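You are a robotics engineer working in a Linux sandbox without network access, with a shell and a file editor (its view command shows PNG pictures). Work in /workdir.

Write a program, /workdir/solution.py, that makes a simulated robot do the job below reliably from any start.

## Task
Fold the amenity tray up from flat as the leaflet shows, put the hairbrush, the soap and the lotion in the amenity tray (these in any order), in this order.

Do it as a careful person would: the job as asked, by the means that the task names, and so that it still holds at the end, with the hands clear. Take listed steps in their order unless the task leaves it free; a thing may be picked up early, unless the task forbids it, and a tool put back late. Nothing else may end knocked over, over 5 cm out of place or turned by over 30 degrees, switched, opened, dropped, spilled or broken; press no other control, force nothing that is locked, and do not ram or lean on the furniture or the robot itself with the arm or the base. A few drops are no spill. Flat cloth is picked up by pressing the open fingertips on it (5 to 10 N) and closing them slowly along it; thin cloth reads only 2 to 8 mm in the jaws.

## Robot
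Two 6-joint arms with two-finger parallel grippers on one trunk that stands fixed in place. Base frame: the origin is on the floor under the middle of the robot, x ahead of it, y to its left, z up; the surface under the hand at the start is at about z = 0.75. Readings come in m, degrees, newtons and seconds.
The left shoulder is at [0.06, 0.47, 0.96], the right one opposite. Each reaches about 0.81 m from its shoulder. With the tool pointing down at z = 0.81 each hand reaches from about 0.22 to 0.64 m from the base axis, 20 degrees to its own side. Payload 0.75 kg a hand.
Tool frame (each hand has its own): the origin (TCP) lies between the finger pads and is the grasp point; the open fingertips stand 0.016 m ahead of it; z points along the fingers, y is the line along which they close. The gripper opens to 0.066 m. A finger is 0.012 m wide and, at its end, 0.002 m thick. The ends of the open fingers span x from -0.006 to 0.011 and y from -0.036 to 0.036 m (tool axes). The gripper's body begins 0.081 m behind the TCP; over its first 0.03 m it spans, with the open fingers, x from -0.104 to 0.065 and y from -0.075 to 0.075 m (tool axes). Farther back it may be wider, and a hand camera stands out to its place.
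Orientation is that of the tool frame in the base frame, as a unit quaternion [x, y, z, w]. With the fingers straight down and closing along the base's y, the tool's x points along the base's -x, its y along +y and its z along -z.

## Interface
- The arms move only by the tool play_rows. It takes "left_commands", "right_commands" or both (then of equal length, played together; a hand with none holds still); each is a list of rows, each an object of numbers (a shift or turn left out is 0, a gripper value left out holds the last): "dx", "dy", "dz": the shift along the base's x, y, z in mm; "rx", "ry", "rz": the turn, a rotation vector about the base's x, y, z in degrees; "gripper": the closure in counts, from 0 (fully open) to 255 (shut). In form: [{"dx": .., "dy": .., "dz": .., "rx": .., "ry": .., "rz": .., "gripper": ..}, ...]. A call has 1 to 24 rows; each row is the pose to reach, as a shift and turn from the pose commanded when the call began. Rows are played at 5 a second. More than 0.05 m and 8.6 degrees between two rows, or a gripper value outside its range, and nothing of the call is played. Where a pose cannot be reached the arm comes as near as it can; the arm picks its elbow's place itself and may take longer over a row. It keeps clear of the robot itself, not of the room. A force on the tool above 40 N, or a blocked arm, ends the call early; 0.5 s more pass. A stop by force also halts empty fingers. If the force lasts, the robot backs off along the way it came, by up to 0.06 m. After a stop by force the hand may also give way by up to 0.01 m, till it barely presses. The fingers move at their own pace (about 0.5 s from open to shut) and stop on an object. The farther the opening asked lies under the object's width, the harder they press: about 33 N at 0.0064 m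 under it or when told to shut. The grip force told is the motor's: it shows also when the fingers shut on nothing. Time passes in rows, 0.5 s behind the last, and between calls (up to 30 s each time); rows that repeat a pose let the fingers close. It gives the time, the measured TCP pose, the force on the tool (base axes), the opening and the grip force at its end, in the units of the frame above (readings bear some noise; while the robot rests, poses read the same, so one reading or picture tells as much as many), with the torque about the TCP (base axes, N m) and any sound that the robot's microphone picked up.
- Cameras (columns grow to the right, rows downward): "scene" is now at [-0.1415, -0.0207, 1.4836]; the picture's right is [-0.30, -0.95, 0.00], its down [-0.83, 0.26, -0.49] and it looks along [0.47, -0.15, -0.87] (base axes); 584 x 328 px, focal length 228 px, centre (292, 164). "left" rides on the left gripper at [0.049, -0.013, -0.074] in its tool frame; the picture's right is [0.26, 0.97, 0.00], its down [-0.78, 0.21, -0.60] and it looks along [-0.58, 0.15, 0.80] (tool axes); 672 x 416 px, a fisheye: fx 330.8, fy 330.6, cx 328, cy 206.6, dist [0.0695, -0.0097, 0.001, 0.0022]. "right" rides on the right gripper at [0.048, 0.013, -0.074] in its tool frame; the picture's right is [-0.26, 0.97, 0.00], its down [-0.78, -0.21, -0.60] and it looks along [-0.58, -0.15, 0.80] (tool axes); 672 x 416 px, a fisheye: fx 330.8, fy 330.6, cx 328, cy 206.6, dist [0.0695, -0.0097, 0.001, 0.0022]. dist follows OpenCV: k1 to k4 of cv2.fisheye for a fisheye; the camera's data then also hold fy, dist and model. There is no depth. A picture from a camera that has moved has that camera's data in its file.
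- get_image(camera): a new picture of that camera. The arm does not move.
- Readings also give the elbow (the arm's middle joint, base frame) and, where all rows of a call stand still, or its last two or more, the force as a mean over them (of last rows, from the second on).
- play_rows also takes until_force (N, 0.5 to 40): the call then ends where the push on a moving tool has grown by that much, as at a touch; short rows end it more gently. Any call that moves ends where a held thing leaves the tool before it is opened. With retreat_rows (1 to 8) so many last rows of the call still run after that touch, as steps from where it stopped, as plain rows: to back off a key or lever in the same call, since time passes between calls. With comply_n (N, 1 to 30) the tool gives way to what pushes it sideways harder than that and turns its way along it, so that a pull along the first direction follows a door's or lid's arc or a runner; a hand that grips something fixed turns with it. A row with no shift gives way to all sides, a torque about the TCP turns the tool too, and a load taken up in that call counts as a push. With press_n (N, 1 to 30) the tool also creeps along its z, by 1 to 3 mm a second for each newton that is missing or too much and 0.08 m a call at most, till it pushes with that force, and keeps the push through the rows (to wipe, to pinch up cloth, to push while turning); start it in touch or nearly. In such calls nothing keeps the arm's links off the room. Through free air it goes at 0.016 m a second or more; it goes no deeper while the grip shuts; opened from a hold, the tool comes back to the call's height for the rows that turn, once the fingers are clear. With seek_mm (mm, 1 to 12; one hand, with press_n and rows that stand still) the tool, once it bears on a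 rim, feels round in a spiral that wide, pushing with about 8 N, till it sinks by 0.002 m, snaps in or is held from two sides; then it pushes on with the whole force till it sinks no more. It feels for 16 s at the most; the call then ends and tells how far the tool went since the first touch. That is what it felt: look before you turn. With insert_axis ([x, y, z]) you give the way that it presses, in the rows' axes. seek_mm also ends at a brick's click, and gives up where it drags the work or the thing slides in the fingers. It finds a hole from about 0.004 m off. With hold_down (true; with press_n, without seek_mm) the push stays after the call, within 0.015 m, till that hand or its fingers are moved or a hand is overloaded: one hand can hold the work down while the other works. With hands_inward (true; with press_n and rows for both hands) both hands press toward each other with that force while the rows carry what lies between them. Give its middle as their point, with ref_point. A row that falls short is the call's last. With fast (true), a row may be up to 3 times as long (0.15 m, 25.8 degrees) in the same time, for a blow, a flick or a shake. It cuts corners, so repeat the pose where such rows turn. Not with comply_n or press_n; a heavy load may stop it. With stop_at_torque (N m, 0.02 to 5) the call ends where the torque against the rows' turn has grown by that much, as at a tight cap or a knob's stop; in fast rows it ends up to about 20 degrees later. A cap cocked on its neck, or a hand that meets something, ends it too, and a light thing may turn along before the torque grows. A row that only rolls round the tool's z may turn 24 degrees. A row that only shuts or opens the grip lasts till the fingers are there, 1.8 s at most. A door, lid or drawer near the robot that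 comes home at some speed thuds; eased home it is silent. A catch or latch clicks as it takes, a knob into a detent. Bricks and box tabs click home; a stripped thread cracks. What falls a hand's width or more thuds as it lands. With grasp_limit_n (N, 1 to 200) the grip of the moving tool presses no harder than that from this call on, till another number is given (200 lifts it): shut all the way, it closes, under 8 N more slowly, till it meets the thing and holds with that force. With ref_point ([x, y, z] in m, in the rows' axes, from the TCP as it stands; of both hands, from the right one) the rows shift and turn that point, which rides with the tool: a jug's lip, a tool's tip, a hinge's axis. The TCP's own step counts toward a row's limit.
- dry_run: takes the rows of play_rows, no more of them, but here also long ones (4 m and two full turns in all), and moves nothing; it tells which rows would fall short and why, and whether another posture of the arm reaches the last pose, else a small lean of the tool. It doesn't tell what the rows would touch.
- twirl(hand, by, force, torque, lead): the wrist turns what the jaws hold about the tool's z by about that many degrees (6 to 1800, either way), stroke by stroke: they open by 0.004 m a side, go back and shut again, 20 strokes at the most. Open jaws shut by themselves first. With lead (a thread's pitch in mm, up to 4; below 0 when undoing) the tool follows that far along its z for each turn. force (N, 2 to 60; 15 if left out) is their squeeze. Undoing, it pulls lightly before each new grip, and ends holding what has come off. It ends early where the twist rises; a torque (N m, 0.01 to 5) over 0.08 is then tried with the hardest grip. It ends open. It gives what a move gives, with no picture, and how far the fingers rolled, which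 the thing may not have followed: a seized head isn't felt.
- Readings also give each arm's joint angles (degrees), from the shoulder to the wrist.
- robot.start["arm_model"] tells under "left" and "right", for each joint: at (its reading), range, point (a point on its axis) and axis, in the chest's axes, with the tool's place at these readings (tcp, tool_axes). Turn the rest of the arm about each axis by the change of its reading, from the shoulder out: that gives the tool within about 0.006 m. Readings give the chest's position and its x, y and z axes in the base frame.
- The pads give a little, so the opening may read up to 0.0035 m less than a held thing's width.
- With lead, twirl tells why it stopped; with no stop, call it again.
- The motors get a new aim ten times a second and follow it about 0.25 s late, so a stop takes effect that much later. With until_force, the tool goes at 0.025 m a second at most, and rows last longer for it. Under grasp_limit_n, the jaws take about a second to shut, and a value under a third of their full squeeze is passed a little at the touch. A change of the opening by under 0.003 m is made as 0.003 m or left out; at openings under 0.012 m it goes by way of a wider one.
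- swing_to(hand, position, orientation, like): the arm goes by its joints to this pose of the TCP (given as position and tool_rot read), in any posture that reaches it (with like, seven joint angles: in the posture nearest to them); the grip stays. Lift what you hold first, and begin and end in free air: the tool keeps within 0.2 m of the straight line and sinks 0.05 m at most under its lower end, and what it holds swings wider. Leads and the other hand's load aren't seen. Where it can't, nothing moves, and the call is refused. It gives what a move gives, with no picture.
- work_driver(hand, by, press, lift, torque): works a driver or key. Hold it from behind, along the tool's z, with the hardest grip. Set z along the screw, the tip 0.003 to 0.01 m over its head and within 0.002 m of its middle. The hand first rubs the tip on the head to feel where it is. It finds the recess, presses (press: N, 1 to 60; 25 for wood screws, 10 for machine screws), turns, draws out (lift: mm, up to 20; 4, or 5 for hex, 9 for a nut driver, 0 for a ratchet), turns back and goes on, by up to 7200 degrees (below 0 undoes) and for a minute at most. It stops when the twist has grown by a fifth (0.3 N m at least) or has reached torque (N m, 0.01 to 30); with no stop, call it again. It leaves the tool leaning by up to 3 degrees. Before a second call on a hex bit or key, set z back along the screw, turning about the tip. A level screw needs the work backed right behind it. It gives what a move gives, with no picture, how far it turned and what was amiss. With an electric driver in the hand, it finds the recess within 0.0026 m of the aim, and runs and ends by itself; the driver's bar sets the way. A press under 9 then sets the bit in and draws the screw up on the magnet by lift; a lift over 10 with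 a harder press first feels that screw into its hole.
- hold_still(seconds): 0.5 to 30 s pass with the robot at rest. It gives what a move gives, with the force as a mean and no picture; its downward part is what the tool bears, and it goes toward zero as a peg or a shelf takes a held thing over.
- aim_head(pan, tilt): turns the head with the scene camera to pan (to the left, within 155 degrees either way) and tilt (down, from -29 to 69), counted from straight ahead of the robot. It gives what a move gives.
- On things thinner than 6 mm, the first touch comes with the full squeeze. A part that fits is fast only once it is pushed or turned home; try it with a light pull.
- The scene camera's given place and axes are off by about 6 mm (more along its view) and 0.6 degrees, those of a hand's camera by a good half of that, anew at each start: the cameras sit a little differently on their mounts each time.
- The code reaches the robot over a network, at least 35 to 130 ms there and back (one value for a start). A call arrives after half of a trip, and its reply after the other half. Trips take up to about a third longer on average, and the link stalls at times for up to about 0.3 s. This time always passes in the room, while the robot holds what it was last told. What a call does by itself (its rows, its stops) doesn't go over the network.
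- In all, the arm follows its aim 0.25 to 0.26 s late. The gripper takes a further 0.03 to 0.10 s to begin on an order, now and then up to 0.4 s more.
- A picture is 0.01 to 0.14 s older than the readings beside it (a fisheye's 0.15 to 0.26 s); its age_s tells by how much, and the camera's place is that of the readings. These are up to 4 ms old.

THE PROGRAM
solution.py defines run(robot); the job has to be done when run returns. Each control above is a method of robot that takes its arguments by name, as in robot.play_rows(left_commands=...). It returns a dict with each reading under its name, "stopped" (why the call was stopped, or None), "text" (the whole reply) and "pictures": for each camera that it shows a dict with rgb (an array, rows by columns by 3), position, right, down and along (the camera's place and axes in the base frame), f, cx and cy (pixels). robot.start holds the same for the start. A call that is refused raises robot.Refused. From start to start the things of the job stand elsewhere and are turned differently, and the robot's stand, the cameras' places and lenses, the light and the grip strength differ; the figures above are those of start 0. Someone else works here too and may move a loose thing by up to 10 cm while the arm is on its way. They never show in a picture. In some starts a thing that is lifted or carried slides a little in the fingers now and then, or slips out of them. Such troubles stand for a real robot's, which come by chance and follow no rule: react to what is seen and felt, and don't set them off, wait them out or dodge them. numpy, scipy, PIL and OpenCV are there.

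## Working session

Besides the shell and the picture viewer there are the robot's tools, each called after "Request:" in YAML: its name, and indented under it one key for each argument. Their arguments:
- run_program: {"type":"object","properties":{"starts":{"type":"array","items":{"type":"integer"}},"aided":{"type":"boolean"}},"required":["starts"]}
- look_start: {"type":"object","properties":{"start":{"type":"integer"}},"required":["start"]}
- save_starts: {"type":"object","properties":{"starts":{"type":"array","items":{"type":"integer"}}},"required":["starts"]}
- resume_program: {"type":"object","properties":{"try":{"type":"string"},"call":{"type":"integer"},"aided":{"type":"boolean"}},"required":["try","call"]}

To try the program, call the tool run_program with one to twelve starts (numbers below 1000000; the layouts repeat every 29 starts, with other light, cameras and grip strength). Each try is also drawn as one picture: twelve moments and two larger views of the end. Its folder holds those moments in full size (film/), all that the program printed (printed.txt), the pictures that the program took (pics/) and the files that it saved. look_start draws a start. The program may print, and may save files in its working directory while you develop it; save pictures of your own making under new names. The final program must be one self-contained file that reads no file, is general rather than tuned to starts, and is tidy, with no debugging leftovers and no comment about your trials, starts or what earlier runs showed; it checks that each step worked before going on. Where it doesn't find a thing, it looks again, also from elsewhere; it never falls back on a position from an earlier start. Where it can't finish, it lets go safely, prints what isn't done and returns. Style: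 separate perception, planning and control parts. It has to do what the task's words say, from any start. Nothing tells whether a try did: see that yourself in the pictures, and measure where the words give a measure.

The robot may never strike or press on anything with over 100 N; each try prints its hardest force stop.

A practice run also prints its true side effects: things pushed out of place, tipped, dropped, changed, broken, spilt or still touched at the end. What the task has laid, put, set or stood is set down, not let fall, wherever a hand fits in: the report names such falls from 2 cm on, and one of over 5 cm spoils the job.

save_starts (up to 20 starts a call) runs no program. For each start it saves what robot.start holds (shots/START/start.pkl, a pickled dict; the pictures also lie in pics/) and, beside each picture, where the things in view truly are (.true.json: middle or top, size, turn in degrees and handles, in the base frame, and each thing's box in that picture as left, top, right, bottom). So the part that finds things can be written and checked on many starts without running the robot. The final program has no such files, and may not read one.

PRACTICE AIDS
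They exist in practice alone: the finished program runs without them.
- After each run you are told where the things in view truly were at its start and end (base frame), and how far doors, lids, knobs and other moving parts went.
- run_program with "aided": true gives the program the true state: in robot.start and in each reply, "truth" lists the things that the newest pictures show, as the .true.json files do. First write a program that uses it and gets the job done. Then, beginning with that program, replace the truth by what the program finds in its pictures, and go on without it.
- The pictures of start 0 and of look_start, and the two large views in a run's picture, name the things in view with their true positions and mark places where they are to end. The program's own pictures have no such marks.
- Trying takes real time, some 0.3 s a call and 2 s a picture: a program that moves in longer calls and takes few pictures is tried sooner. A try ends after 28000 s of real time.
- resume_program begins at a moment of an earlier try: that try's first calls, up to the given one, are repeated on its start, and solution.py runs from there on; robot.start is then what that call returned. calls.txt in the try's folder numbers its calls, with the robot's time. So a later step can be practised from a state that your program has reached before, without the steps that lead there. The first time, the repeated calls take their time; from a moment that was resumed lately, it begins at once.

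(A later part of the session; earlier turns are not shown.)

View /workdir/runs/102_start268/film.png

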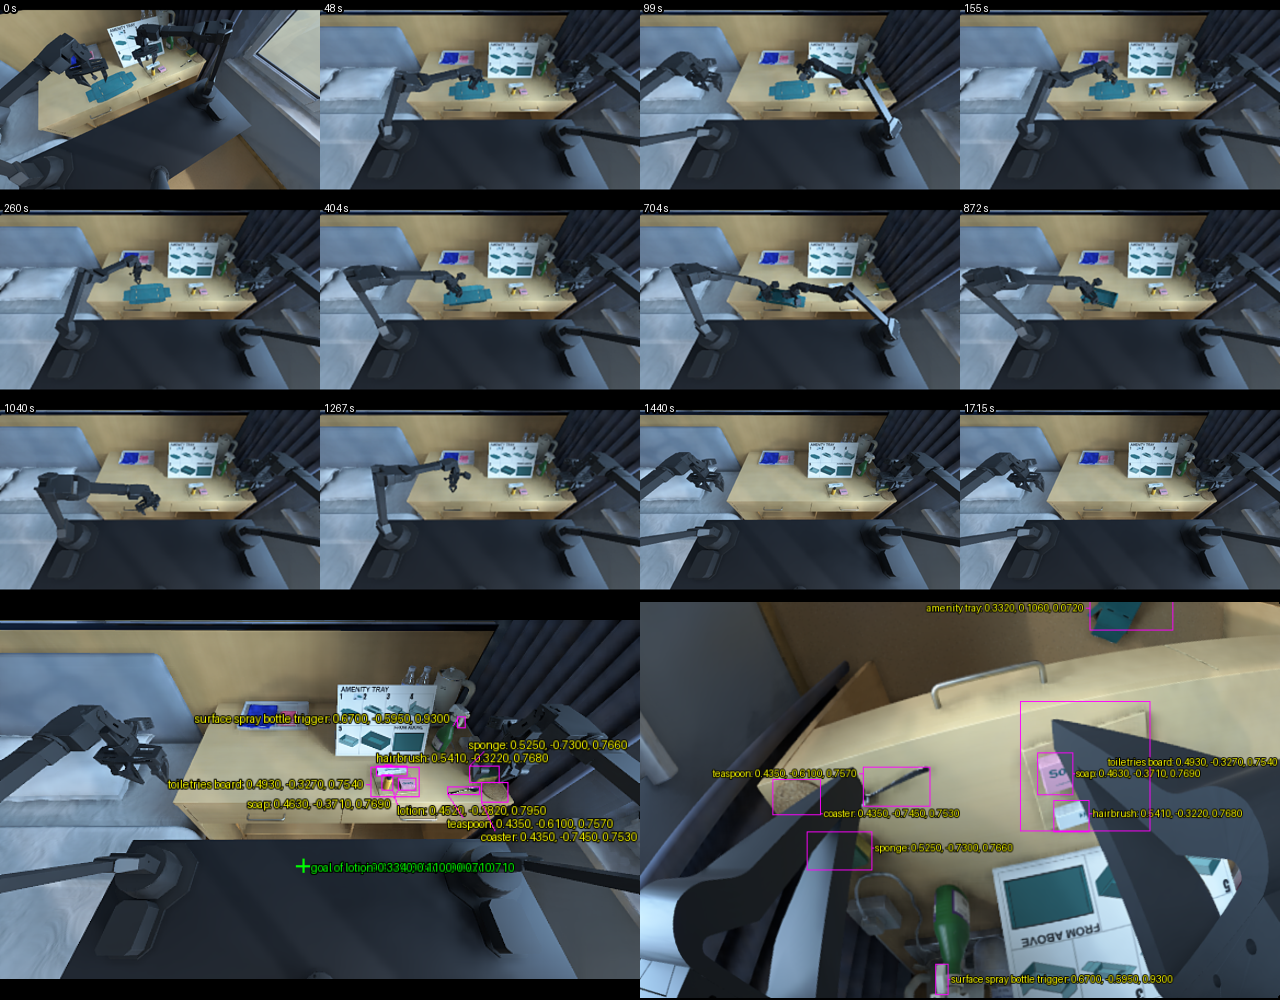

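View /workdir/runs/102_start269/film.png

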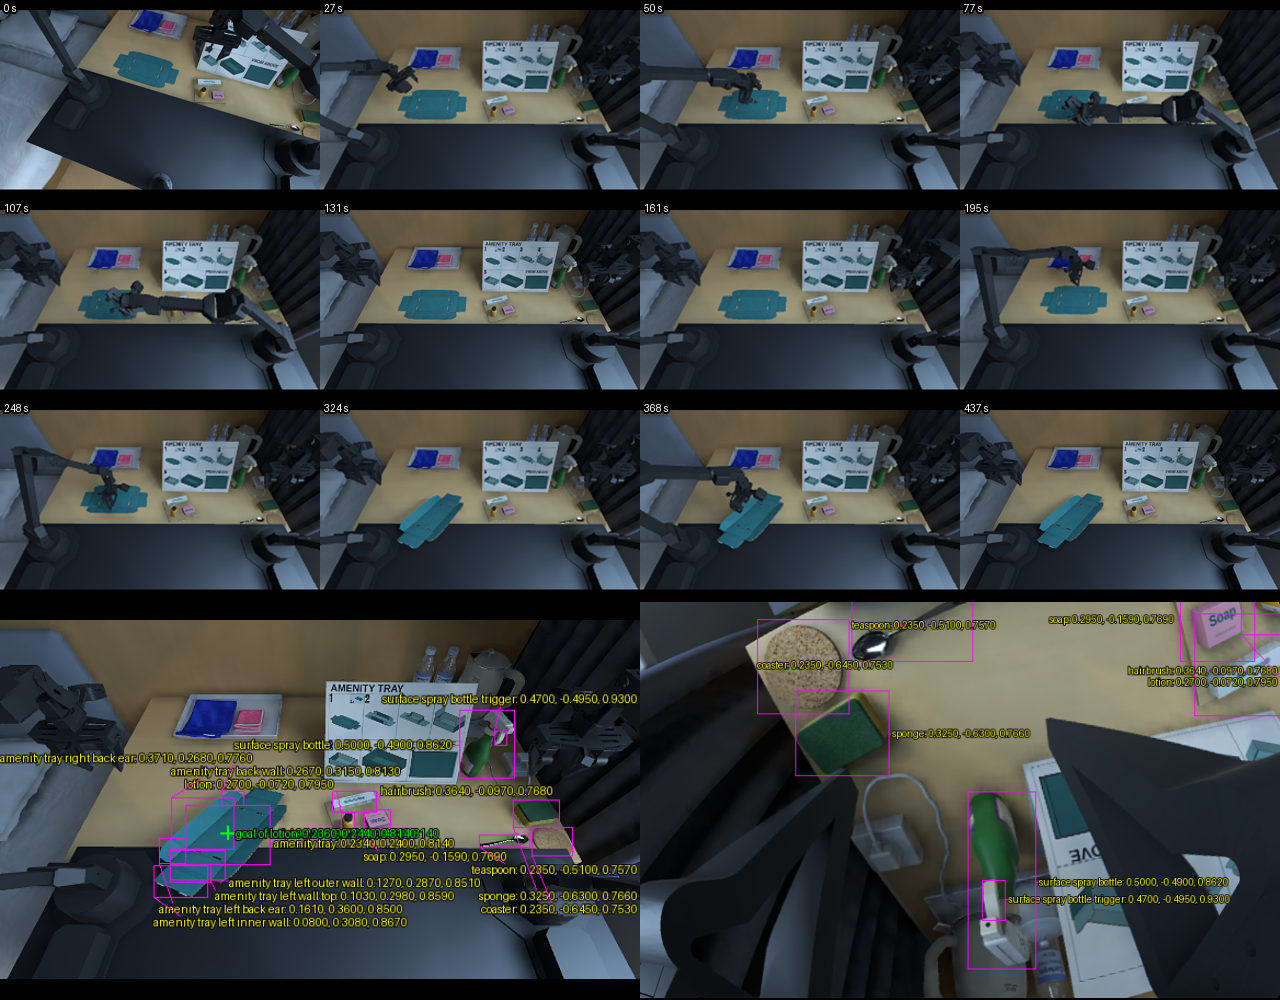

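```bash
cd /workdir; ls dev; wc -l dev/p*.py; cat dev/build.py; cat tmp/ed.py
```

```text
aid.py
build.py
dry.py
e1.py
e2.py
e3.py
e4.py
e5.py
e6.py
e7.py
e8.py
e9.py
old
p1_geometry.py
p2_tray.py
p3_perception.py
p4_planning.py
p5_control.py
p6_lookout.py
p7_folding.py
p8_packing.py
p9_run.py
prim.py
   286 dev/p1_geometry.py
   185 dev/p2_tray.py
   540 dev/p3_perception.py
   643 dev/p4_planning.py
   184 dev/p5_control.py
   147 dev/p6_lookout.py
   290 dev/p7_folding.py
    77 dev/p8_packing.py
    74 dev/p9_run.py
   228 dev/prim.py
  2654 total
import sys,glob,base64,zlib
src=''.join(open(f).read() for f in sorted(glob.glob('/workdir/dev/p[0-9]*.py')))
if len(sys.argv)>1:
    src+=open('/workdir/dev/aid.py').read()+''.join(open(f'/workdir/dev/{e}.py').read() for e in sys.argv[1].split(','))
    if len(sys.argv)>2: src+='\nSTATE=%r\n'%base64.b64encode(zlib.compress(open(sys.argv[2],'rb').read()))
src=src.rstrip()+'\n'
compile(src,'solution.py','exec');open('/workdir/solution.py','w').write(src)
D='/workdir/dev/'
P1,P2,P3,P4,P5,P6,P7,P8,P9,AID=[D+n+'.py' for n in('p1_geometry','p2_tray','p3_perception','p4_planning','p5_control','p6_lookout','p7_folding','p8_packing','p9_run','aid')]
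def sub(f,a,b):
    s=open(f).read();assert s.count(a)==1,(f,a,s.count(a));open(f,'w').write(s.replace(a,b))
def between(f,a,b,new):
    s=open(f).read();i=s.index(a);j=s.index(b,i) if b else len(s);open(f,'w').write(s[:i]+new+s[j:])
def append(f,new): open(f,'a').write(new)
```

```bash
cd /workdir; wc -c dev/p*.py
```

```text
 11286 dev/p1_geometry.py
  7558 dev/p2_tray.py
 27527 dev/p3_perception.py
 32965 dev/p4_planning.py
  8715 dev/p5_control.py
  7500 dev/p6_lookout.py
 14782 dev/p7_folding.py
  3751 dev/p8_packing.py
  2636 dev/p9_run.py
 16538 dev/prim.py
133258 total
```

```bash
cd /workdir; cat dev/p7_folding.py
```

```text
# ======================================================================================
# Handling the tray
# ======================================================================================

WALLS = [("wall", side) for side in SIDES]
STANDING = 85.5


class Handler:
    """What folding and packing have in common."""

    def __init__(self, rig, lookout):
        self.rig, self.lookout = rig, lookout

    @property
    def scene(self):
        return self.lookout.scene

    @property
    def tray(self):
        return self.lookout.scene.tray

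    def pinch(self, arm, what, thinnest, thickest, limit=FULL_GRIP):
        self.rig.grip(arm, 0.0, rows=4 if limit == FULL_GRIP else 8, grasp_limit_n=limit)
        if not thinnest < arm.opening < thickest:
            raise Setback(f"the fingers did not close on {what}")

    def carry(self, grip, poses):
        """Takes the tray by a long wall with the left hand, leads it through some poses and sets it down."""
        arm = self.rig.left
        self.lookout.hover(arm, grip.raised(HOVER))
        self.rig.move(arm, *placed(self.tray.pose, [grip]), stride=15)
        self.pinch(arm, "a long wall", 0.8, 6.0)
        way = [Waypoint(pose @ grip.pose, 0.0) for pose in (self.tray.pose, *poses[1:])]
        try:
            self.rig.move(arm, *(waypoint.raised(4) for waypoint in way), way[-1], laden=True)
        finally:
            held = arm.pose @ grip.pose.inverse()
            self.scene.shift_tray(Pose.level(*held.p[:2], TABLE, held.yaw))
        self.rig.grip(arm, grip.opening)
        self.rig.move(arm, arm.aim.raised(HOVER))


class Folder(Handler):
    """Folds the tray with the left hand, while the right one holds it down where that is needed."""

    def __init__(self, rig, lookout):
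        super().__init__(rig, lookout)
        self.worker, self.holder = rig.left, rig.right
        self.flap_lifted = False

    def expect(self, folds):
        self.scene.tray = self.tray.with_folds(folds)

    def follow(self, waypoints, **options):
        """Moves the working hand along waypoints in the tray's frame."""
        self.rig.move(self.worker, *placed(self.tray.pose, waypoints), **options)

    def drag(self, least):
        """Slides the blank with the fingertips pressed on its floor."""
        press, shift = plan_drag(self.worker.chain, self.scene, least)
        self.lookout.fly(self.worker, press.raised(HOVER).pose, press.opening)
        self.lookout.confirm_tray(self.worker)
        there = press.pose.shifted(shift)
        self.rig.move(self.worker, press.raised(10))
        self.rig.move(self.worker, press, replace(press, push=-14 * Z), stride=5)
        self.rig.move(self.worker, Waypoint(there, push=-14 * Z), stride=12)
        self.rig.move(self.worker, Waypoint(there), Waypoint(there).raised(HOVER))
        self.scene.tray = self.tray.at(self.tray.pose.shifted(0.85 * shift))
        self.lookout.sight_tray()

    def take_edge(self, jaw, angle, grip):
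        """Sets the fingers across a crease and, with a grip, on the panel's edge; gives their anchor and tilt."""
        anchor, tilt = jaw.anchor(angle), np.interp(angle, (10, 25), (-2.5, 0))
        span = min(FULL_OPENING, jaw.span(anchor, tilt, angle) + (0 if grip else 3))
        self.lookout.hover(self.worker, jaw.at(anchor, tilt, FULL_OPENING, lift=HOVER))
        self.follow([jaw.at(anchor, tilt, FULL_OPENING, lift=8)])
        self.follow([jaw.at(anchor, tilt, FULL_OPENING, lift=0.7), *[jaw.at(anchor, tilt, span, lift=0.7)] * 2,
                     jaw.at(anchor, tilt, span, press=16)], stride=3.5)
        self.follow([jaw.at(anchor, tilt, span, press=26 if grip else 20)], stride=5)
        if grip:
            self.follow([jaw.at(anchor, tilt, span - 1, span - 15, press=26, grip=grip)], grasp_limit_n=float(grip))
            anchor += np.clip(self.worker.opening + 0.7 - span, -8, 2)
            felt, _ = jaw.stance(self.tray.pose.inverse() @ self.worker.pose, self.worker.opening)
            self.scene.tray = self.tray.at(self.tray.pose @ Pose(p=jaw.frame.R[:, 1] * np.clip(anchor - felt, -4, 4)))
        return anchor, tilt

    def stroke(self, jaw, angle, profile_from, grip, dwell=0.0):
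        """Works a panel up once; gives the angle that it was taken to."""
        anchor, tilt = self.take_edge(jaw, angle, grip)
        profile = profile_from(anchor, tilt)
        steps, reached = jaw.stroke(anchor, profile, grip), profile[-1][0]
        try:
            self.follow(steps, laden=bool(grip))
            if grip and self.worker.opening < steps[-1].opening + 3:
                reached = angle
            if dwell and reached > 115 and self.worker.opening < steps[-1].opening + 14:
                self.rig.wait(dwell)
        except Setback:
            anchor, tilt = jaw.stance(self.tray.pose.inverse() @ self.worker.pose, self.worker.opening)
            profile, reached = [(tilt + 20, tilt)], np.interp(tilt - 3, *np.transpose(profile)[::-1])
        self.rig.ease(self.worker, 8.0)
        self.leave_card(jaw, anchor, profile)
        return reached

    def leave_card(self, jaw, anchor, profile):
        """Takes the hand off the card after a stroke, and checks in pictures from two heights that the card stays behind."""
        for way in jaw.ways_off(anchor, profile, self.worker.chain, self.tray, self.scene.surroundings()):
            with contextlib.suppress(Setback):
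                self.follow(way, stride=7)
            views = []
            for lift in (10.0, HOVER):
                self.follow([jaw.at(anchor, 0, FULL_OPENING, lift=lift)])
                views.append(self.rig.look(self.worker))
            if card_overlap(*views) < 0.9:
                return
        raise Setback("the card clings to a finger")

    def raise_walls(self):
        """Bends the long walls past upright, stroke by stroke, until they stay standing."""
        goals, misses = dict.fromkeys(SIDES, 150.0), 0
        for _ in range(24):
            side = min(SIDES, key=lambda side: self.tray.folds["wall", side])
            angle = max(0.0, self.tray.folds["wall", side])
            if angle >= STANDING:
                return
            jaws = {s: wall_jaw(self.worker.chain, self.tray, s, self.scene.surroundings()) for s in SIDES}
            if not all(jaws.values()) or misses >= 4:
                self.drag(60 if misses >= 4 else 20)
                misses = 0
                continue
            jaw, upright = jaws[side], self.tray.at(Pose())
            grip = np.interp(angle, (2, 12), (17, 7)) + 2 * misses if angle <= HOOKED else 0.0
            reached = self.stroke(jaw, angle, lambda anchor, tilt: wall_profile(jaw, upright, side, anchor, tilt, goals[side]),
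                                  grip, dwell=20)
            if reached > 140:
                goals[side] = min(goals[side] + 6, 164)
            self.expect({("wall", side): max(angle, 0.58 * reached - (0 if reached > 115 else 8))})
            ranges = {name: (0, 112) for name in WALLS}
            if reached > 125:
                ranges.update({("ear", end, side): (-84, 0) for end in SIDES})
            self.lookout.sight_tray(ranges)
            misses = misses + 1 if self.tray.folds["wall", side] < angle + 4 else 0
        raise Setback("the long walls do not stay up")

    def lift_flap(self):
        """Creases the end's flap just so far that a fingertip fits under its edge; more would spoil the roll."""
        for grip in (11.0, 14.0, 9.0, 17.0):
            felt = self.stroke(FLAP_JAW, 0.0, lambda anchor, tilt: FLAP_JAW.profile(anchor, 0.0, tilt, 31, 0), grip) > 30
            self.expect({("inner", 1): 9.0})
            self.lookout.sight_tray(None if felt else {("inner", 1): (0, 40)})
            self.flap_lifted = self.tray.folds["inner", 1] > 1.5
            if self.flap_lifted:
                return
        raise Setback("the end's flap does not come up")

    def hold_down(self, holds):
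        """Presses the floor down with the other hand, while the working one watches from above the flap."""
        plans = (plan_hold(self.holder.chain, self.tray.pose, holds, self.scene.surroundings(), margin) for margin in (6, 3, 0))
        hold, above = placed(self.tray.pose.inverse(), first(filter(None, plans), "the tray cannot be held where it lies"))
        self.lookout.fly(self.worker, self.tray.pose @ WATCH.pose)
        self.lookout.fly(self.holder, self.tray.pose @ above.pose, 0.0)
        self.lookout.confirm_tray(self.worker)
        self.rig.move(self.holder, *placed(self.tray.pose, [hold.raised(10)]), stride=15)
        self.rig.move(self.holder, *placed(self.tray.pose, [hold.raised(0), hold]), stride=5)

    def let_go(self):
        """Draws the holding hand out of the tray."""
        self.rig.move(self.holder, self.holder.aim.raised(0), stride=10)
        self.rig.move(self.holder, *plan_retreat(self.holder.chain, self.holder.aim.pose), stride=12)

    def fold_ear(self, side):
        """Pinches an ear and bends it so far in that it stays across the end."""
        angle = max(-45.0, self.tray.folds["ear", 1, side])
        grip = ear_grip(side, angle, FULL_OPENING)
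        self.lookout.hover(self.worker, grip.raised(HOVER))
        self.follow([grip], stride=15)
        self.pinch(self.worker, "an ear", 0.8, 6.0)
        self.follow(ear_swing(side, angle, 146))
        self.rig.wait(12)
        self.follow(ear_swing(side, 146, 95))
        self.expect({("ear", 1, side): 82.0})
        self.rig.grip(self.worker, 25.0)
        self.follow([ear_grip(side, 95, 25.0).raised(HOVER)])

    def raise_flap(self):
        approach, slide, lift, _, leave = raising_pass()
        self.lookout.fly(self.worker, self.tray.pose @ approach[0].pose, approach[0].opening)
        self.flap_lifted = False
        for waypoints, stride in ((approach, 20), (slide, 5), (lift, 7)):
            self.follow(waypoints, stride=stride)
        self.break_top_crease()
        self.rig.wait(6)
        self.expect(end_folds(1, 52.0, 57.0, 11.0))
        self.follow(leave, stride=10)

    def break_top_crease(self):
        """Bends the raised flap inward; if the crease holds, the finger is caught on it and starts over with more force."""
        for force in BENDING_FORCES:
            _, _, lift, bend, _ = raising_pass(force)
            self.follow(bend, stride=5)
            if np.linalg.norm(self.worker.pose.p - self.worker.aim.pose.p) < 10:
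                return
            self.follow(lift[-1:], stride=5)
        raise Setback("the crease at the top of the end wall does not give")

    def roll_flap(self):
        """Rolls the raised flap over the ears, till it lies flat against them."""
        approach, roll, pinch = rolling_pass()
        self.lookout.fly(self.worker, self.tray.pose @ approach[0].pose, approach[0].opening)
        self.follow(approach)
        self.follow(roll + pinch, stride=6)
        if self.worker.opening > 13:
            self.follow([seating_grip(14)], stride=2)
        self.follow([seating_grip()], stride=3)
        self.pinch(self.worker, "the three layers of the end wall", 7.0, 11.5)
        self.expect(end_folds(1, 90.0, 75.0, 105.0))

    def seat_flap(self):
        """Draws the flap down by rocking the pinched wall, at need with an eased grip, till the tabs click home."""
        for lean, grip in ((-5, FULL_GRIP), (-8, 8.0), (-11, 8.0), (-12, 16.0)):
            if self.rig.heard_click:
                break
            for limit in (2.0, 3.0, 4.0) if grip < FULL_GRIP else ():
                self.follow([seating_grip()] * 4, grasp_limit_n=limit)
            self.follow([seating_grip(lean / 2, press=4), *[seating_grip(lean, press=4)] * 2, seating_grip()],
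                        stride=2, grasp_limit_n=grip)
        if not self.rig.heard_click:
            raise Setback("the end's tabs do not click into their slots")

    def press_ridge(self):
        """Presses the end wall's top level, which drives the tabs fully home."""
        self.lookout.fly(self.worker, self.tray.pose @ ridge_press(RIM_HEIGHT + 40).pose, ridge_press().opening)
        self.follow([ridge_press(RIM_HEIGHT + 8)])
        self.follow([ridge_press(), ridge_press(press=20)], stride=3)
        self.follow([ridge_press(), ridge_press(RIM_HEIGHT + 40)])
        self.expect({**end_folds(1, 90.0, 90.0, 90.0), **dict.fromkeys(WALLS, 89.0),
                     **{("ear", 1, side): 90.0 for side in SIDES}})

    def roll_end(self):
        """Folds the end at the tray's +x until its tabs click, going on from whatever state it is in."""
        holds = holding_poses(self.tray)
        flat = self.tray.folds["outer", 1] < 35
        self.place_for_work(holds)
        if flat and not self.flap_lifted and self.tray.folds["top", 1] + self.tray.folds["inner", 1] < 7:
            self.lift_flap()
            self.place_for_work(holds)
        self.hold_down(holds)
        if flat:
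            for side in SIDES:
                if self.tray.folds["ear", 1, side] < 68:
                    self.fold_ear(side)
            self.raise_flap()
        self.roll_flap()
        self.seat_flap()
        self.let_go()
        self.rig.grip(self.worker, 30.0, grasp_limit_n=FULL_GRIP)
        self.follow([seating_grip(opening=30.0).raised(HOVER)])
        self.lookout.rest(self.holder)

    def begin_end(self):
        """Turns the tray's frame so that the end to be closed next, the nearer one to its work place, is at +x."""
        if self.tray.folds["outer", 1] > 45 or (self.tray.folds["outer", -1] < 45 and abs(wrap(self.tray.pose.yaw - 80)) > 90):
            self.scene.tray = self.tray.reversed()
        self.rig.heard_click = self.flap_lifted = False

    def review_end(self):
        ranges = {**dict.fromkeys(WALLS, (63, 112)), **{("ear", 1, side): (-84, 98) for side in SIDES},
                  **end_folds(1, (0, 91), (0, 98), (0, 112))}
        self.lookout.sight_tray(None if self.rig.heard_click else ranges)

    def close_end(self):
        if not self.rig.heard_click:
            self.roll_end()
        self.press_ridge()
        self.lookout.sight_tray({("outer", 1): (0, 91)})
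        if self.tray.folds["outer", 1] < 78:
            self.rig.heard_click = False
            raise Setback("the end has sprung open")
        self.expect({("outer", 1): 90.0})

    def place_for_work(self, holds):
        chains = self.worker.chain, self.holder.chain
        for _ in range(3):
            if workable(*chains, self.tray.pose, holds, self.scene.surroundings(), 3.0):
                return
            self.carry(*plan_carry(self.worker.chain, self.scene, work_poses(*chains, self.scene, holds)))
            self.lookout.sight_tray({name: (70, 112) for name in WALLS})
        raise Setback("the tray cannot be placed where both hands reach it")
```

```bash
cd /workdir; cat dev/p5_control.py dev/p6_lookout.py
```

```text
# ======================================================================================
# Control
# ======================================================================================

ROW_KEYS = ("dx", "dy", "dz", "rx", "ry", "rz")
MAX_ROWS = 24
FULL_GRIP = 200
TIP_TO_TCP = Pose(p=(0, 0, -TIP_AHEAD))


class Arm:
    """One arm's state, and the commands that take it to true poses in spite of sag and friction."""

    def __init__(self, name, start):
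        self.name = name
        chest = np.round(start["chest position"], 3)
        self.nominal = self.chain = Chain.from_model(start["arm_model"][name], chest)
        self.read(start)
        self.nominal_mount = self.mount = self.reported.inverse() @ reported_camera(start["pictures"][name])
        self.commanded = self.reported
        self.aim = Waypoint(self.pose, self.opening)
        self.accepted = self.commanded, self.aim
        self.slack = np.zeros(6)
        self.adrift = True
        self.table_colours = []

    def read(self, reply):
        R = Rotation.from_quat(reply[self.name + "_tool_rot"]).as_matrix()
        self.reported = Pose(R, np.array(reply[self.name + "_position"]) * 1000 + TIP_AHEAD * R[:, 2])
        self.joints = self.nominal.solve(self.reported)
        self.opening = reply[self.name + "_gripper_width"] * 1000
        self.force = np.array(reply[self.name + "_wrist_force"])

    @property
    def pose(self):
        return self.chain.pose(self.joints)

    def command_for(self, waypoint):
        """The pose to command for the next waypoint, which becomes the arm's aim."""
        joints = self.chain.solve(waypoint.pose)
        self.slack = np.clip(self.slack + (joints - self.chain.solve(self.aim.pose)) / 0.04, -1, 1)
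        self.aim = waypoint
        gravity, per_newton = self.nominal.loads(joints, Y * waypoint.aside)
        pushing = per_newton @ waypoint.push
        friction = (FRICTION + FRICTION_PER_NM * np.abs(gravity - pushing)) * self.slack
        return self.nominal.pose(joints - SAG_PER_NM * gravity + GIVE_PER_NM * pushing + friction)

    def recalibrate(self, chain, mount):
        self.aim = replace(self.aim, pose=chain.pose(self.chain.solve(self.aim.pose)))
        self.chain, self.mount = chain, mount

    def lose_track(self):
        """After a call that ended early the robot takes the measured pose for the commanded one."""
        self.commanded = self.reported
        self.aim = Waypoint(self.pose, self.opening)

    def rows_for(self, waypoints):
        origin = self.commanded @ TIP_TO_TCP
        rows = []
        for waypoint in waypoints:
            self.commanded = self.command_for(waypoint)
            row = dict(zip(ROW_KEYS, map(float, origin.step_to(self.commanded @ TIP_TO_TCP))))
            row["gripper"] = int(round(255 * np.clip(1 - waypoint.opening / FULL_OPENING, 0, 1)))
            rows.append(row)
        return rows

    def steps_along(self, waypoints, stride):
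        """Waypoints no farther apart than the stride, from the present aim on."""
        steps, last = [], self.aim
        for goal in waypoints:
            goal = replace(goal, opening=last.opening if goal.opening is None else goal.opening)
            way = last.pose.step_to(goal.pose)
            length = np.linalg.norm(way[:3]) + 1.3 * np.linalg.norm(goal.push - last.push)
            swing = np.abs(self.chain.solve(goal.pose) - self.chain.solve(last.pose)).max()
            count = int(np.ceil(max(length / stride, np.linalg.norm(way[3:]) / min(6.0, stride), min(swing, 160) / 9, 1)))
            for share in np.arange(1, count + 1) / count:
                steps.append(Waypoint(last.pose.nudged(way * share), last.opening + share * (goal.opening - last.opening),
                                      last.push + share * (goal.push - last.push), goal.aside))
            last = goal
        return steps


class Rig:
    """The robot's arms, cameras and microphone."""

    def __init__(self, robot):
        self.robot = robot
        self.left, self.right = self.arms = [Arm(name, robot.start) for name in ("left", "right")]
        self.reply = robot.start
        self.heard_click = False
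        self.head_error = np.zeros(3)

    def call(self, control, **arguments):
        """Calls a control; raises a setback if that ends early."""
        try:
            self.reply = getattr(self.robot, control)(**arguments)
        except self.robot.Refused as refusal:
            for arm in self.arms:
                arm.commanded, arm.aim = arm.accepted
            raise Setback(f"the robot refused a move ({refusal})") from refusal
        text = self.reply["text"]
        self.heard_click |= bool(re.search("heard.*click", text))
        stop = self.reply["stopped"] or ("out of reach" if "out of reach" in text else "")
        for arm in self.arms:
            arm.read(self.reply)
            if stop and (arm.name + "_commands" in arguments or f"({arm.name} hand)" in text):
                arm.lose_track()
            arm.adrift |= bool(stop)
            arm.accepted = arm.commanded, arm.aim
        if "left the tool" in stop:
            raise Slip(int((re.findall(r"row (\d+)", stop) or [MAX_ROWS])[0]))
        if stop:
            raise Setback(f"a move was stopped ({stop})")

    def wait(self, seconds):
        self.call("hold_still", seconds=seconds)

    def anchor_commands(self, arm):
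        """Repeats the present pose as an absolute command, from which the following rows are counted."""
        arm.commanded = arm.command_for(Waypoint(arm.pose, arm.aim.opening))
        tcp = arm.commanded @ TIP_TO_TCP
        self.call("swing_to", hand=arm.name, position=(tcp.p / 1000).tolist(),
                  orientation=Rotation.from_matrix(tcp.R).as_quat().tolist(),
                  like=list(self.reply[arm.name + "_joint angles"]))
        arm.adrift = False

    def move(self, arm, *waypoints, stride=20.0, laden=False, margin=0.0, **options):
        """Follows the waypoints with at most stride between two rows.

        Card that gives way under the fingers ends a call just as a slip does; unless the hand is laden, it goes on.
        """
        steps, slips = arm.steps_along(waypoints, stride), 0
        if not all(arm.chain.reaches(step.pose, margin) for step in steps[len(steps) // 4:]):
            raise Setback(f"the {arm.name} arm cannot follow the path")
        while steps:
            batch, steps = steps[:MAX_ROWS], steps[MAX_ROWS:]
            try:
                self.call("play_rows", **{arm.name + "_commands": arm.rows_for(batch)}, **options)
            except Slip as slip:
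                slips += 1
                if laden or slips > 4:
                    raise
                steps = arm.steps_along(batch[min(slip.row, len(batch)) - 1:], 20.0) + steps

    def grip(self, arm, opening, rows=2, **options):
        arm.aim = replace(arm.aim, opening=opening)
        self.move(arm, *[arm.aim] * rows, **options)

    def ease(self, arm, press):
        """Takes the squeeze off the fingers and, at the same moment, most of the push off the hand."""
        arm.aim = replace(arm.aim, push=unit(arm.aim.push) * press)
        self.grip(arm, min(FULL_OPENING, arm.opening + 1.5), rows=1, grasp_limit_n=FULL_GRIP)

    def fly(self, arm, pose, opening, obstacles):
        """Goes to a pose through free air."""
        if arm.adrift:
            self.anchor_commands(arm)
        other, = (other for other in self.arms if other is not arm)
        obstacles = np.vstack([obstacles, hand_skin(other.pose, other.opening)])
        self.move(arm, *plan_flight(arm.chain, arm.aim.pose, pose, opening, obstacles), stride=30.0)

    def back_off(self, arm):
        """Takes the force off a hand, lets go and draws the hand out of whatever it is in."""
        self.move(arm, Waypoint(arm.pose, arm.opening), stride=12.0, margin=-10.0)
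        self.grip(arm, min(FULL_OPENING, arm.opening + 14), margin=-10.0, grasp_limit_n=FULL_GRIP)
        self.move(arm, *plan_retreat(arm.chain, arm.aim.pose), stride=12.0, margin=-10.0)

    def look(self, arm):
        self.wait(0.5)
        picture = self.robot.get_image(camera=arm.name)["pictures"][arm.name]
        view = View(picture, arm.pose @ arm.mount)
        arm.table_colours.append(view.table)
        view.compare_table(arm.table_colours)
        view.hide([arm.pose(piece) for piece in finger_pieces(arm.opening)], 3)
        return view

    def aim_head(self, pan, tilt):
        self.call("aim_head", pan=pan, tilt=tilt)

    def look_with_head(self):
        self.wait(0.5)
        picture = self.robot.get_image(camera="scene")["pictures"]["scene"]
        return View(picture, reported_camera(picture).shifted(-self.head_error))


# ======================================================================================
# Looking for things
# ======================================================================================

HEAD_AIMS = [(0, 55), (-25, 52), (25, 52), (0, 42), (0, 66)]


class Lookout:
    """Finds the things with the robot's cameras and keeps the scene up to date."""

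    def __init__(self, rig):
        self.rig = rig
        self.scene = None
        self.doubts = {}

    def fly(self, arm, pose, opening=FULL_OPENING, without=()):
        self.rig.fly(arm, pose, opening, self.scene.everything(without))

    def rest(self, *arms):
        for arm in arms:
            if np.linalg.norm(arm.aim.pose.p - rest_pose(arm.chain).p) > 30:
                self.fly(arm, rest_pose(arm.chain))

    def survey(self):
        """A first scene from the head's pictures: the blank and the two cartons."""
        for arm in self.rig.arms:
            self.rig.fly(arm, rest_pose(arm.chain), FULL_OPENING, np.zeros((0, 3)))
        for pan, tilt in HEAD_AIMS:
            self.rig.aim_head(pan, tilt)
            view = self.rig.look_with_head()
            blank, cartons = find_blank(view, on_table(Tray(Pose()), y=100), 520), find_cartons(view)
            if blank and cartons:
                self.scene = Scene(Bench(view, blank, cartons, 90), blank, cartons)
                return
        raise Setback("the flat tray and the toiletries are not to be seen")

    def calibrate(self):
        """Measures both arms' errors on the flat blank, which has to lie still meanwhile."""
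        self.survey()
        blank, sightings, finger_fits = self.scene.tray, [], {}
        for arm in self.rig.arms:
            views, count = [], len(sightings)
            for pose in viewpoints(arm.chain, arm.mount, blank.pose.p, 250, self.scene.everything(), CALIBRATION_VIEWS):
                self.fly(arm, pose)
                views.append(self.rig.look(arm))
                if fit := place_camera(views[-1], blank):
                    sightings.append(Sighting(arm.name, arm.joints, *fit))
                if len(sightings) == count + 7:
                    break
            if len(sightings) < count + 4:
                raise Setback(f"the {arm.name} hand's camera does not see the flat tray well")
            finger_fits[arm.name] = locate_mount(views, arm.mount, arm.opening)
            self.rest(arm)
        after = self.rig.look_with_head()
        again = find_blank(after, blank, 130)
        if not again or np.abs(again.skin() - blank.skin()).max() > 11:
            raise Setback("the flat tray was moved while it was being measured")
        chains, mounts, pose = calibrate({arm.name: arm.nominal for arm in self.rig.arms},
                                         {arm.name: arm.nominal_mount for arm in self.rig.arms},
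                                         finger_fits, sightings, blank.pose)
        for arm in self.rig.arms:
            arm.recalibrate(chains[arm.name], mounts[arm.name])
        self.rig.head_error += blank.pose.p - pose.p
        after.camera = after.camera.shifted(pose.p - blank.pose.p)
        cartons = find_cartons(after) or list(self.scene.items.values())
        self.scene = Scene(Bench(after, blank.at(pose), cartons, 90), blank.at(pose), cartons)

    def find_lotion(self):
        """Only a hand's camera tells the lotion from the table; once it is found, the space over the board is known."""
        lotion = next(item for item in ITEMS if item.round)
        self.sight_item(lotion.stances(np.mean([item.pose.p for item in self.scene.items.values()], axis=0))[0])
        self.rest(*self.rig.arms)
        self.scene.bench = Bench(self.rig.look_with_head(), self.scene.tray, list(self.scene.items.values()), 0)

    def views_of(self, arm, target, distance, count, skip):
        """Pictures of a target from several sides; skip picks other sides, as glare may spoil some."""
        self.rest(*(other for other in self.rig.arms if other is not arm and not other.aim.push.any()))
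        wishes = np.roll(CLOSE_VIEWS, -skip, axis=0)
        views = []
        for pose in itertools.islice(viewpoints(arm.chain, arm.mount, target, distance, self.scene.everything(), wishes), count):
            self.fly(arm, pose)
            views.append(self.rig.look(arm))
        return views

    def places_to_look(self, thing):
        """Where a thing was, then where the head sees something like it, then places round about."""
        yield thing.pose.p
        self.rest(*self.rig.arms)
        for score, guess in candidates(self.rig.look_with_head(), [thing], 300, 180, 2):
            if score > 0.2:
                yield guess.pose.p
        for angle in range(0, 360, 90):
            yield thing.pose.p + 110 * heading(angle)

    def sight(self, arm, guess, distance, find, count=2):
        """Looks for a thing till views that are aimed at it show it."""
        for attempt, place in enumerate(self.places_to_look(guess)):
            for _ in range(2):
                views = self.views_of(arm, place, distance, count, 2 * attempt)
                if not views:
                    break
                thing, wrong = find(views, guess, place)
                if wrong > 3 * GOOD_FIT or np.linalg.norm(thing.pose.p - place) > 190:
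                    break
                if np.linalg.norm(thing.pose.p - place) < 45:
                    return thing
                guess, place = thing, thing.pose.p
        raise Setback(f"the {guess.name} is not to be seen")

    def sight_tray(self, ranges=None, arm=None):
        """Measures where the tray lies and the angles of the creases that may have changed."""
        find = functools.partial(find_tray, ranges=ranges)
        self.scene.tray = self.sight(arm or self.rig.left, self.scene.tray, 250, find, 3 if ranges else 2)

    def sight_item(self, guess):
        find = functools.partial(find_item, tray=self.scene.tray, bench=self.scene.bench)
        self.scene.items[guess.name] = self.sight(self.rig.right, guess, 210, find)

    def hover(self, arm, waypoint):
        """Brings a hand to a waypoint in the tray's frame and checks the tray from there."""
        self.fly(arm, self.scene.tray.pose @ waypoint.pose, waypoint.opening)
        self.confirm_tray(arm)

    def doubt(self, thing, moved):
        """Raises a setback for a thing that seems moved, unless a fresh sighting has just cleared it of that."""
        earlier = self.doubts.pop(thing.name, None)
        if moved and (earlier is None or np.linalg.norm(earlier - thing.pose.p) > 6):
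            self.doubts[thing.name] = thing.pose.p
            raise Setback(f"the {thing.name} has moved")

    def confirm_tray(self, arm, load=()):
        """Checks from close by, past what the hand holds, that the tray still lies where it did, or very nearly."""
        old, view = self.scene.tray, self.rig.look(arm)
        view.hide([arm.pose(solid) for solid in load], 12)
        tray, wrong = measure([view], old, TRAY_NUDGE, least=0.02)
        shift = np.abs(tray.skin() - old.skin()).max()
        moved = wrong > 2 * GOOD_FIT or shift > 14
        self.doubt(old, moved)
        if shift > 5 and not moved:
            self.scene.tray = tray

    def confirm_item(self, arm, item):
        """Checks from close by that an item still lies where it did."""
        view = screened(self.rig.look(arm), self.scene.tray, item.pose.p)
        self.doubt(item, disagreement(charts_of([view], item), item) > 2 * GOOD_FIT)
```

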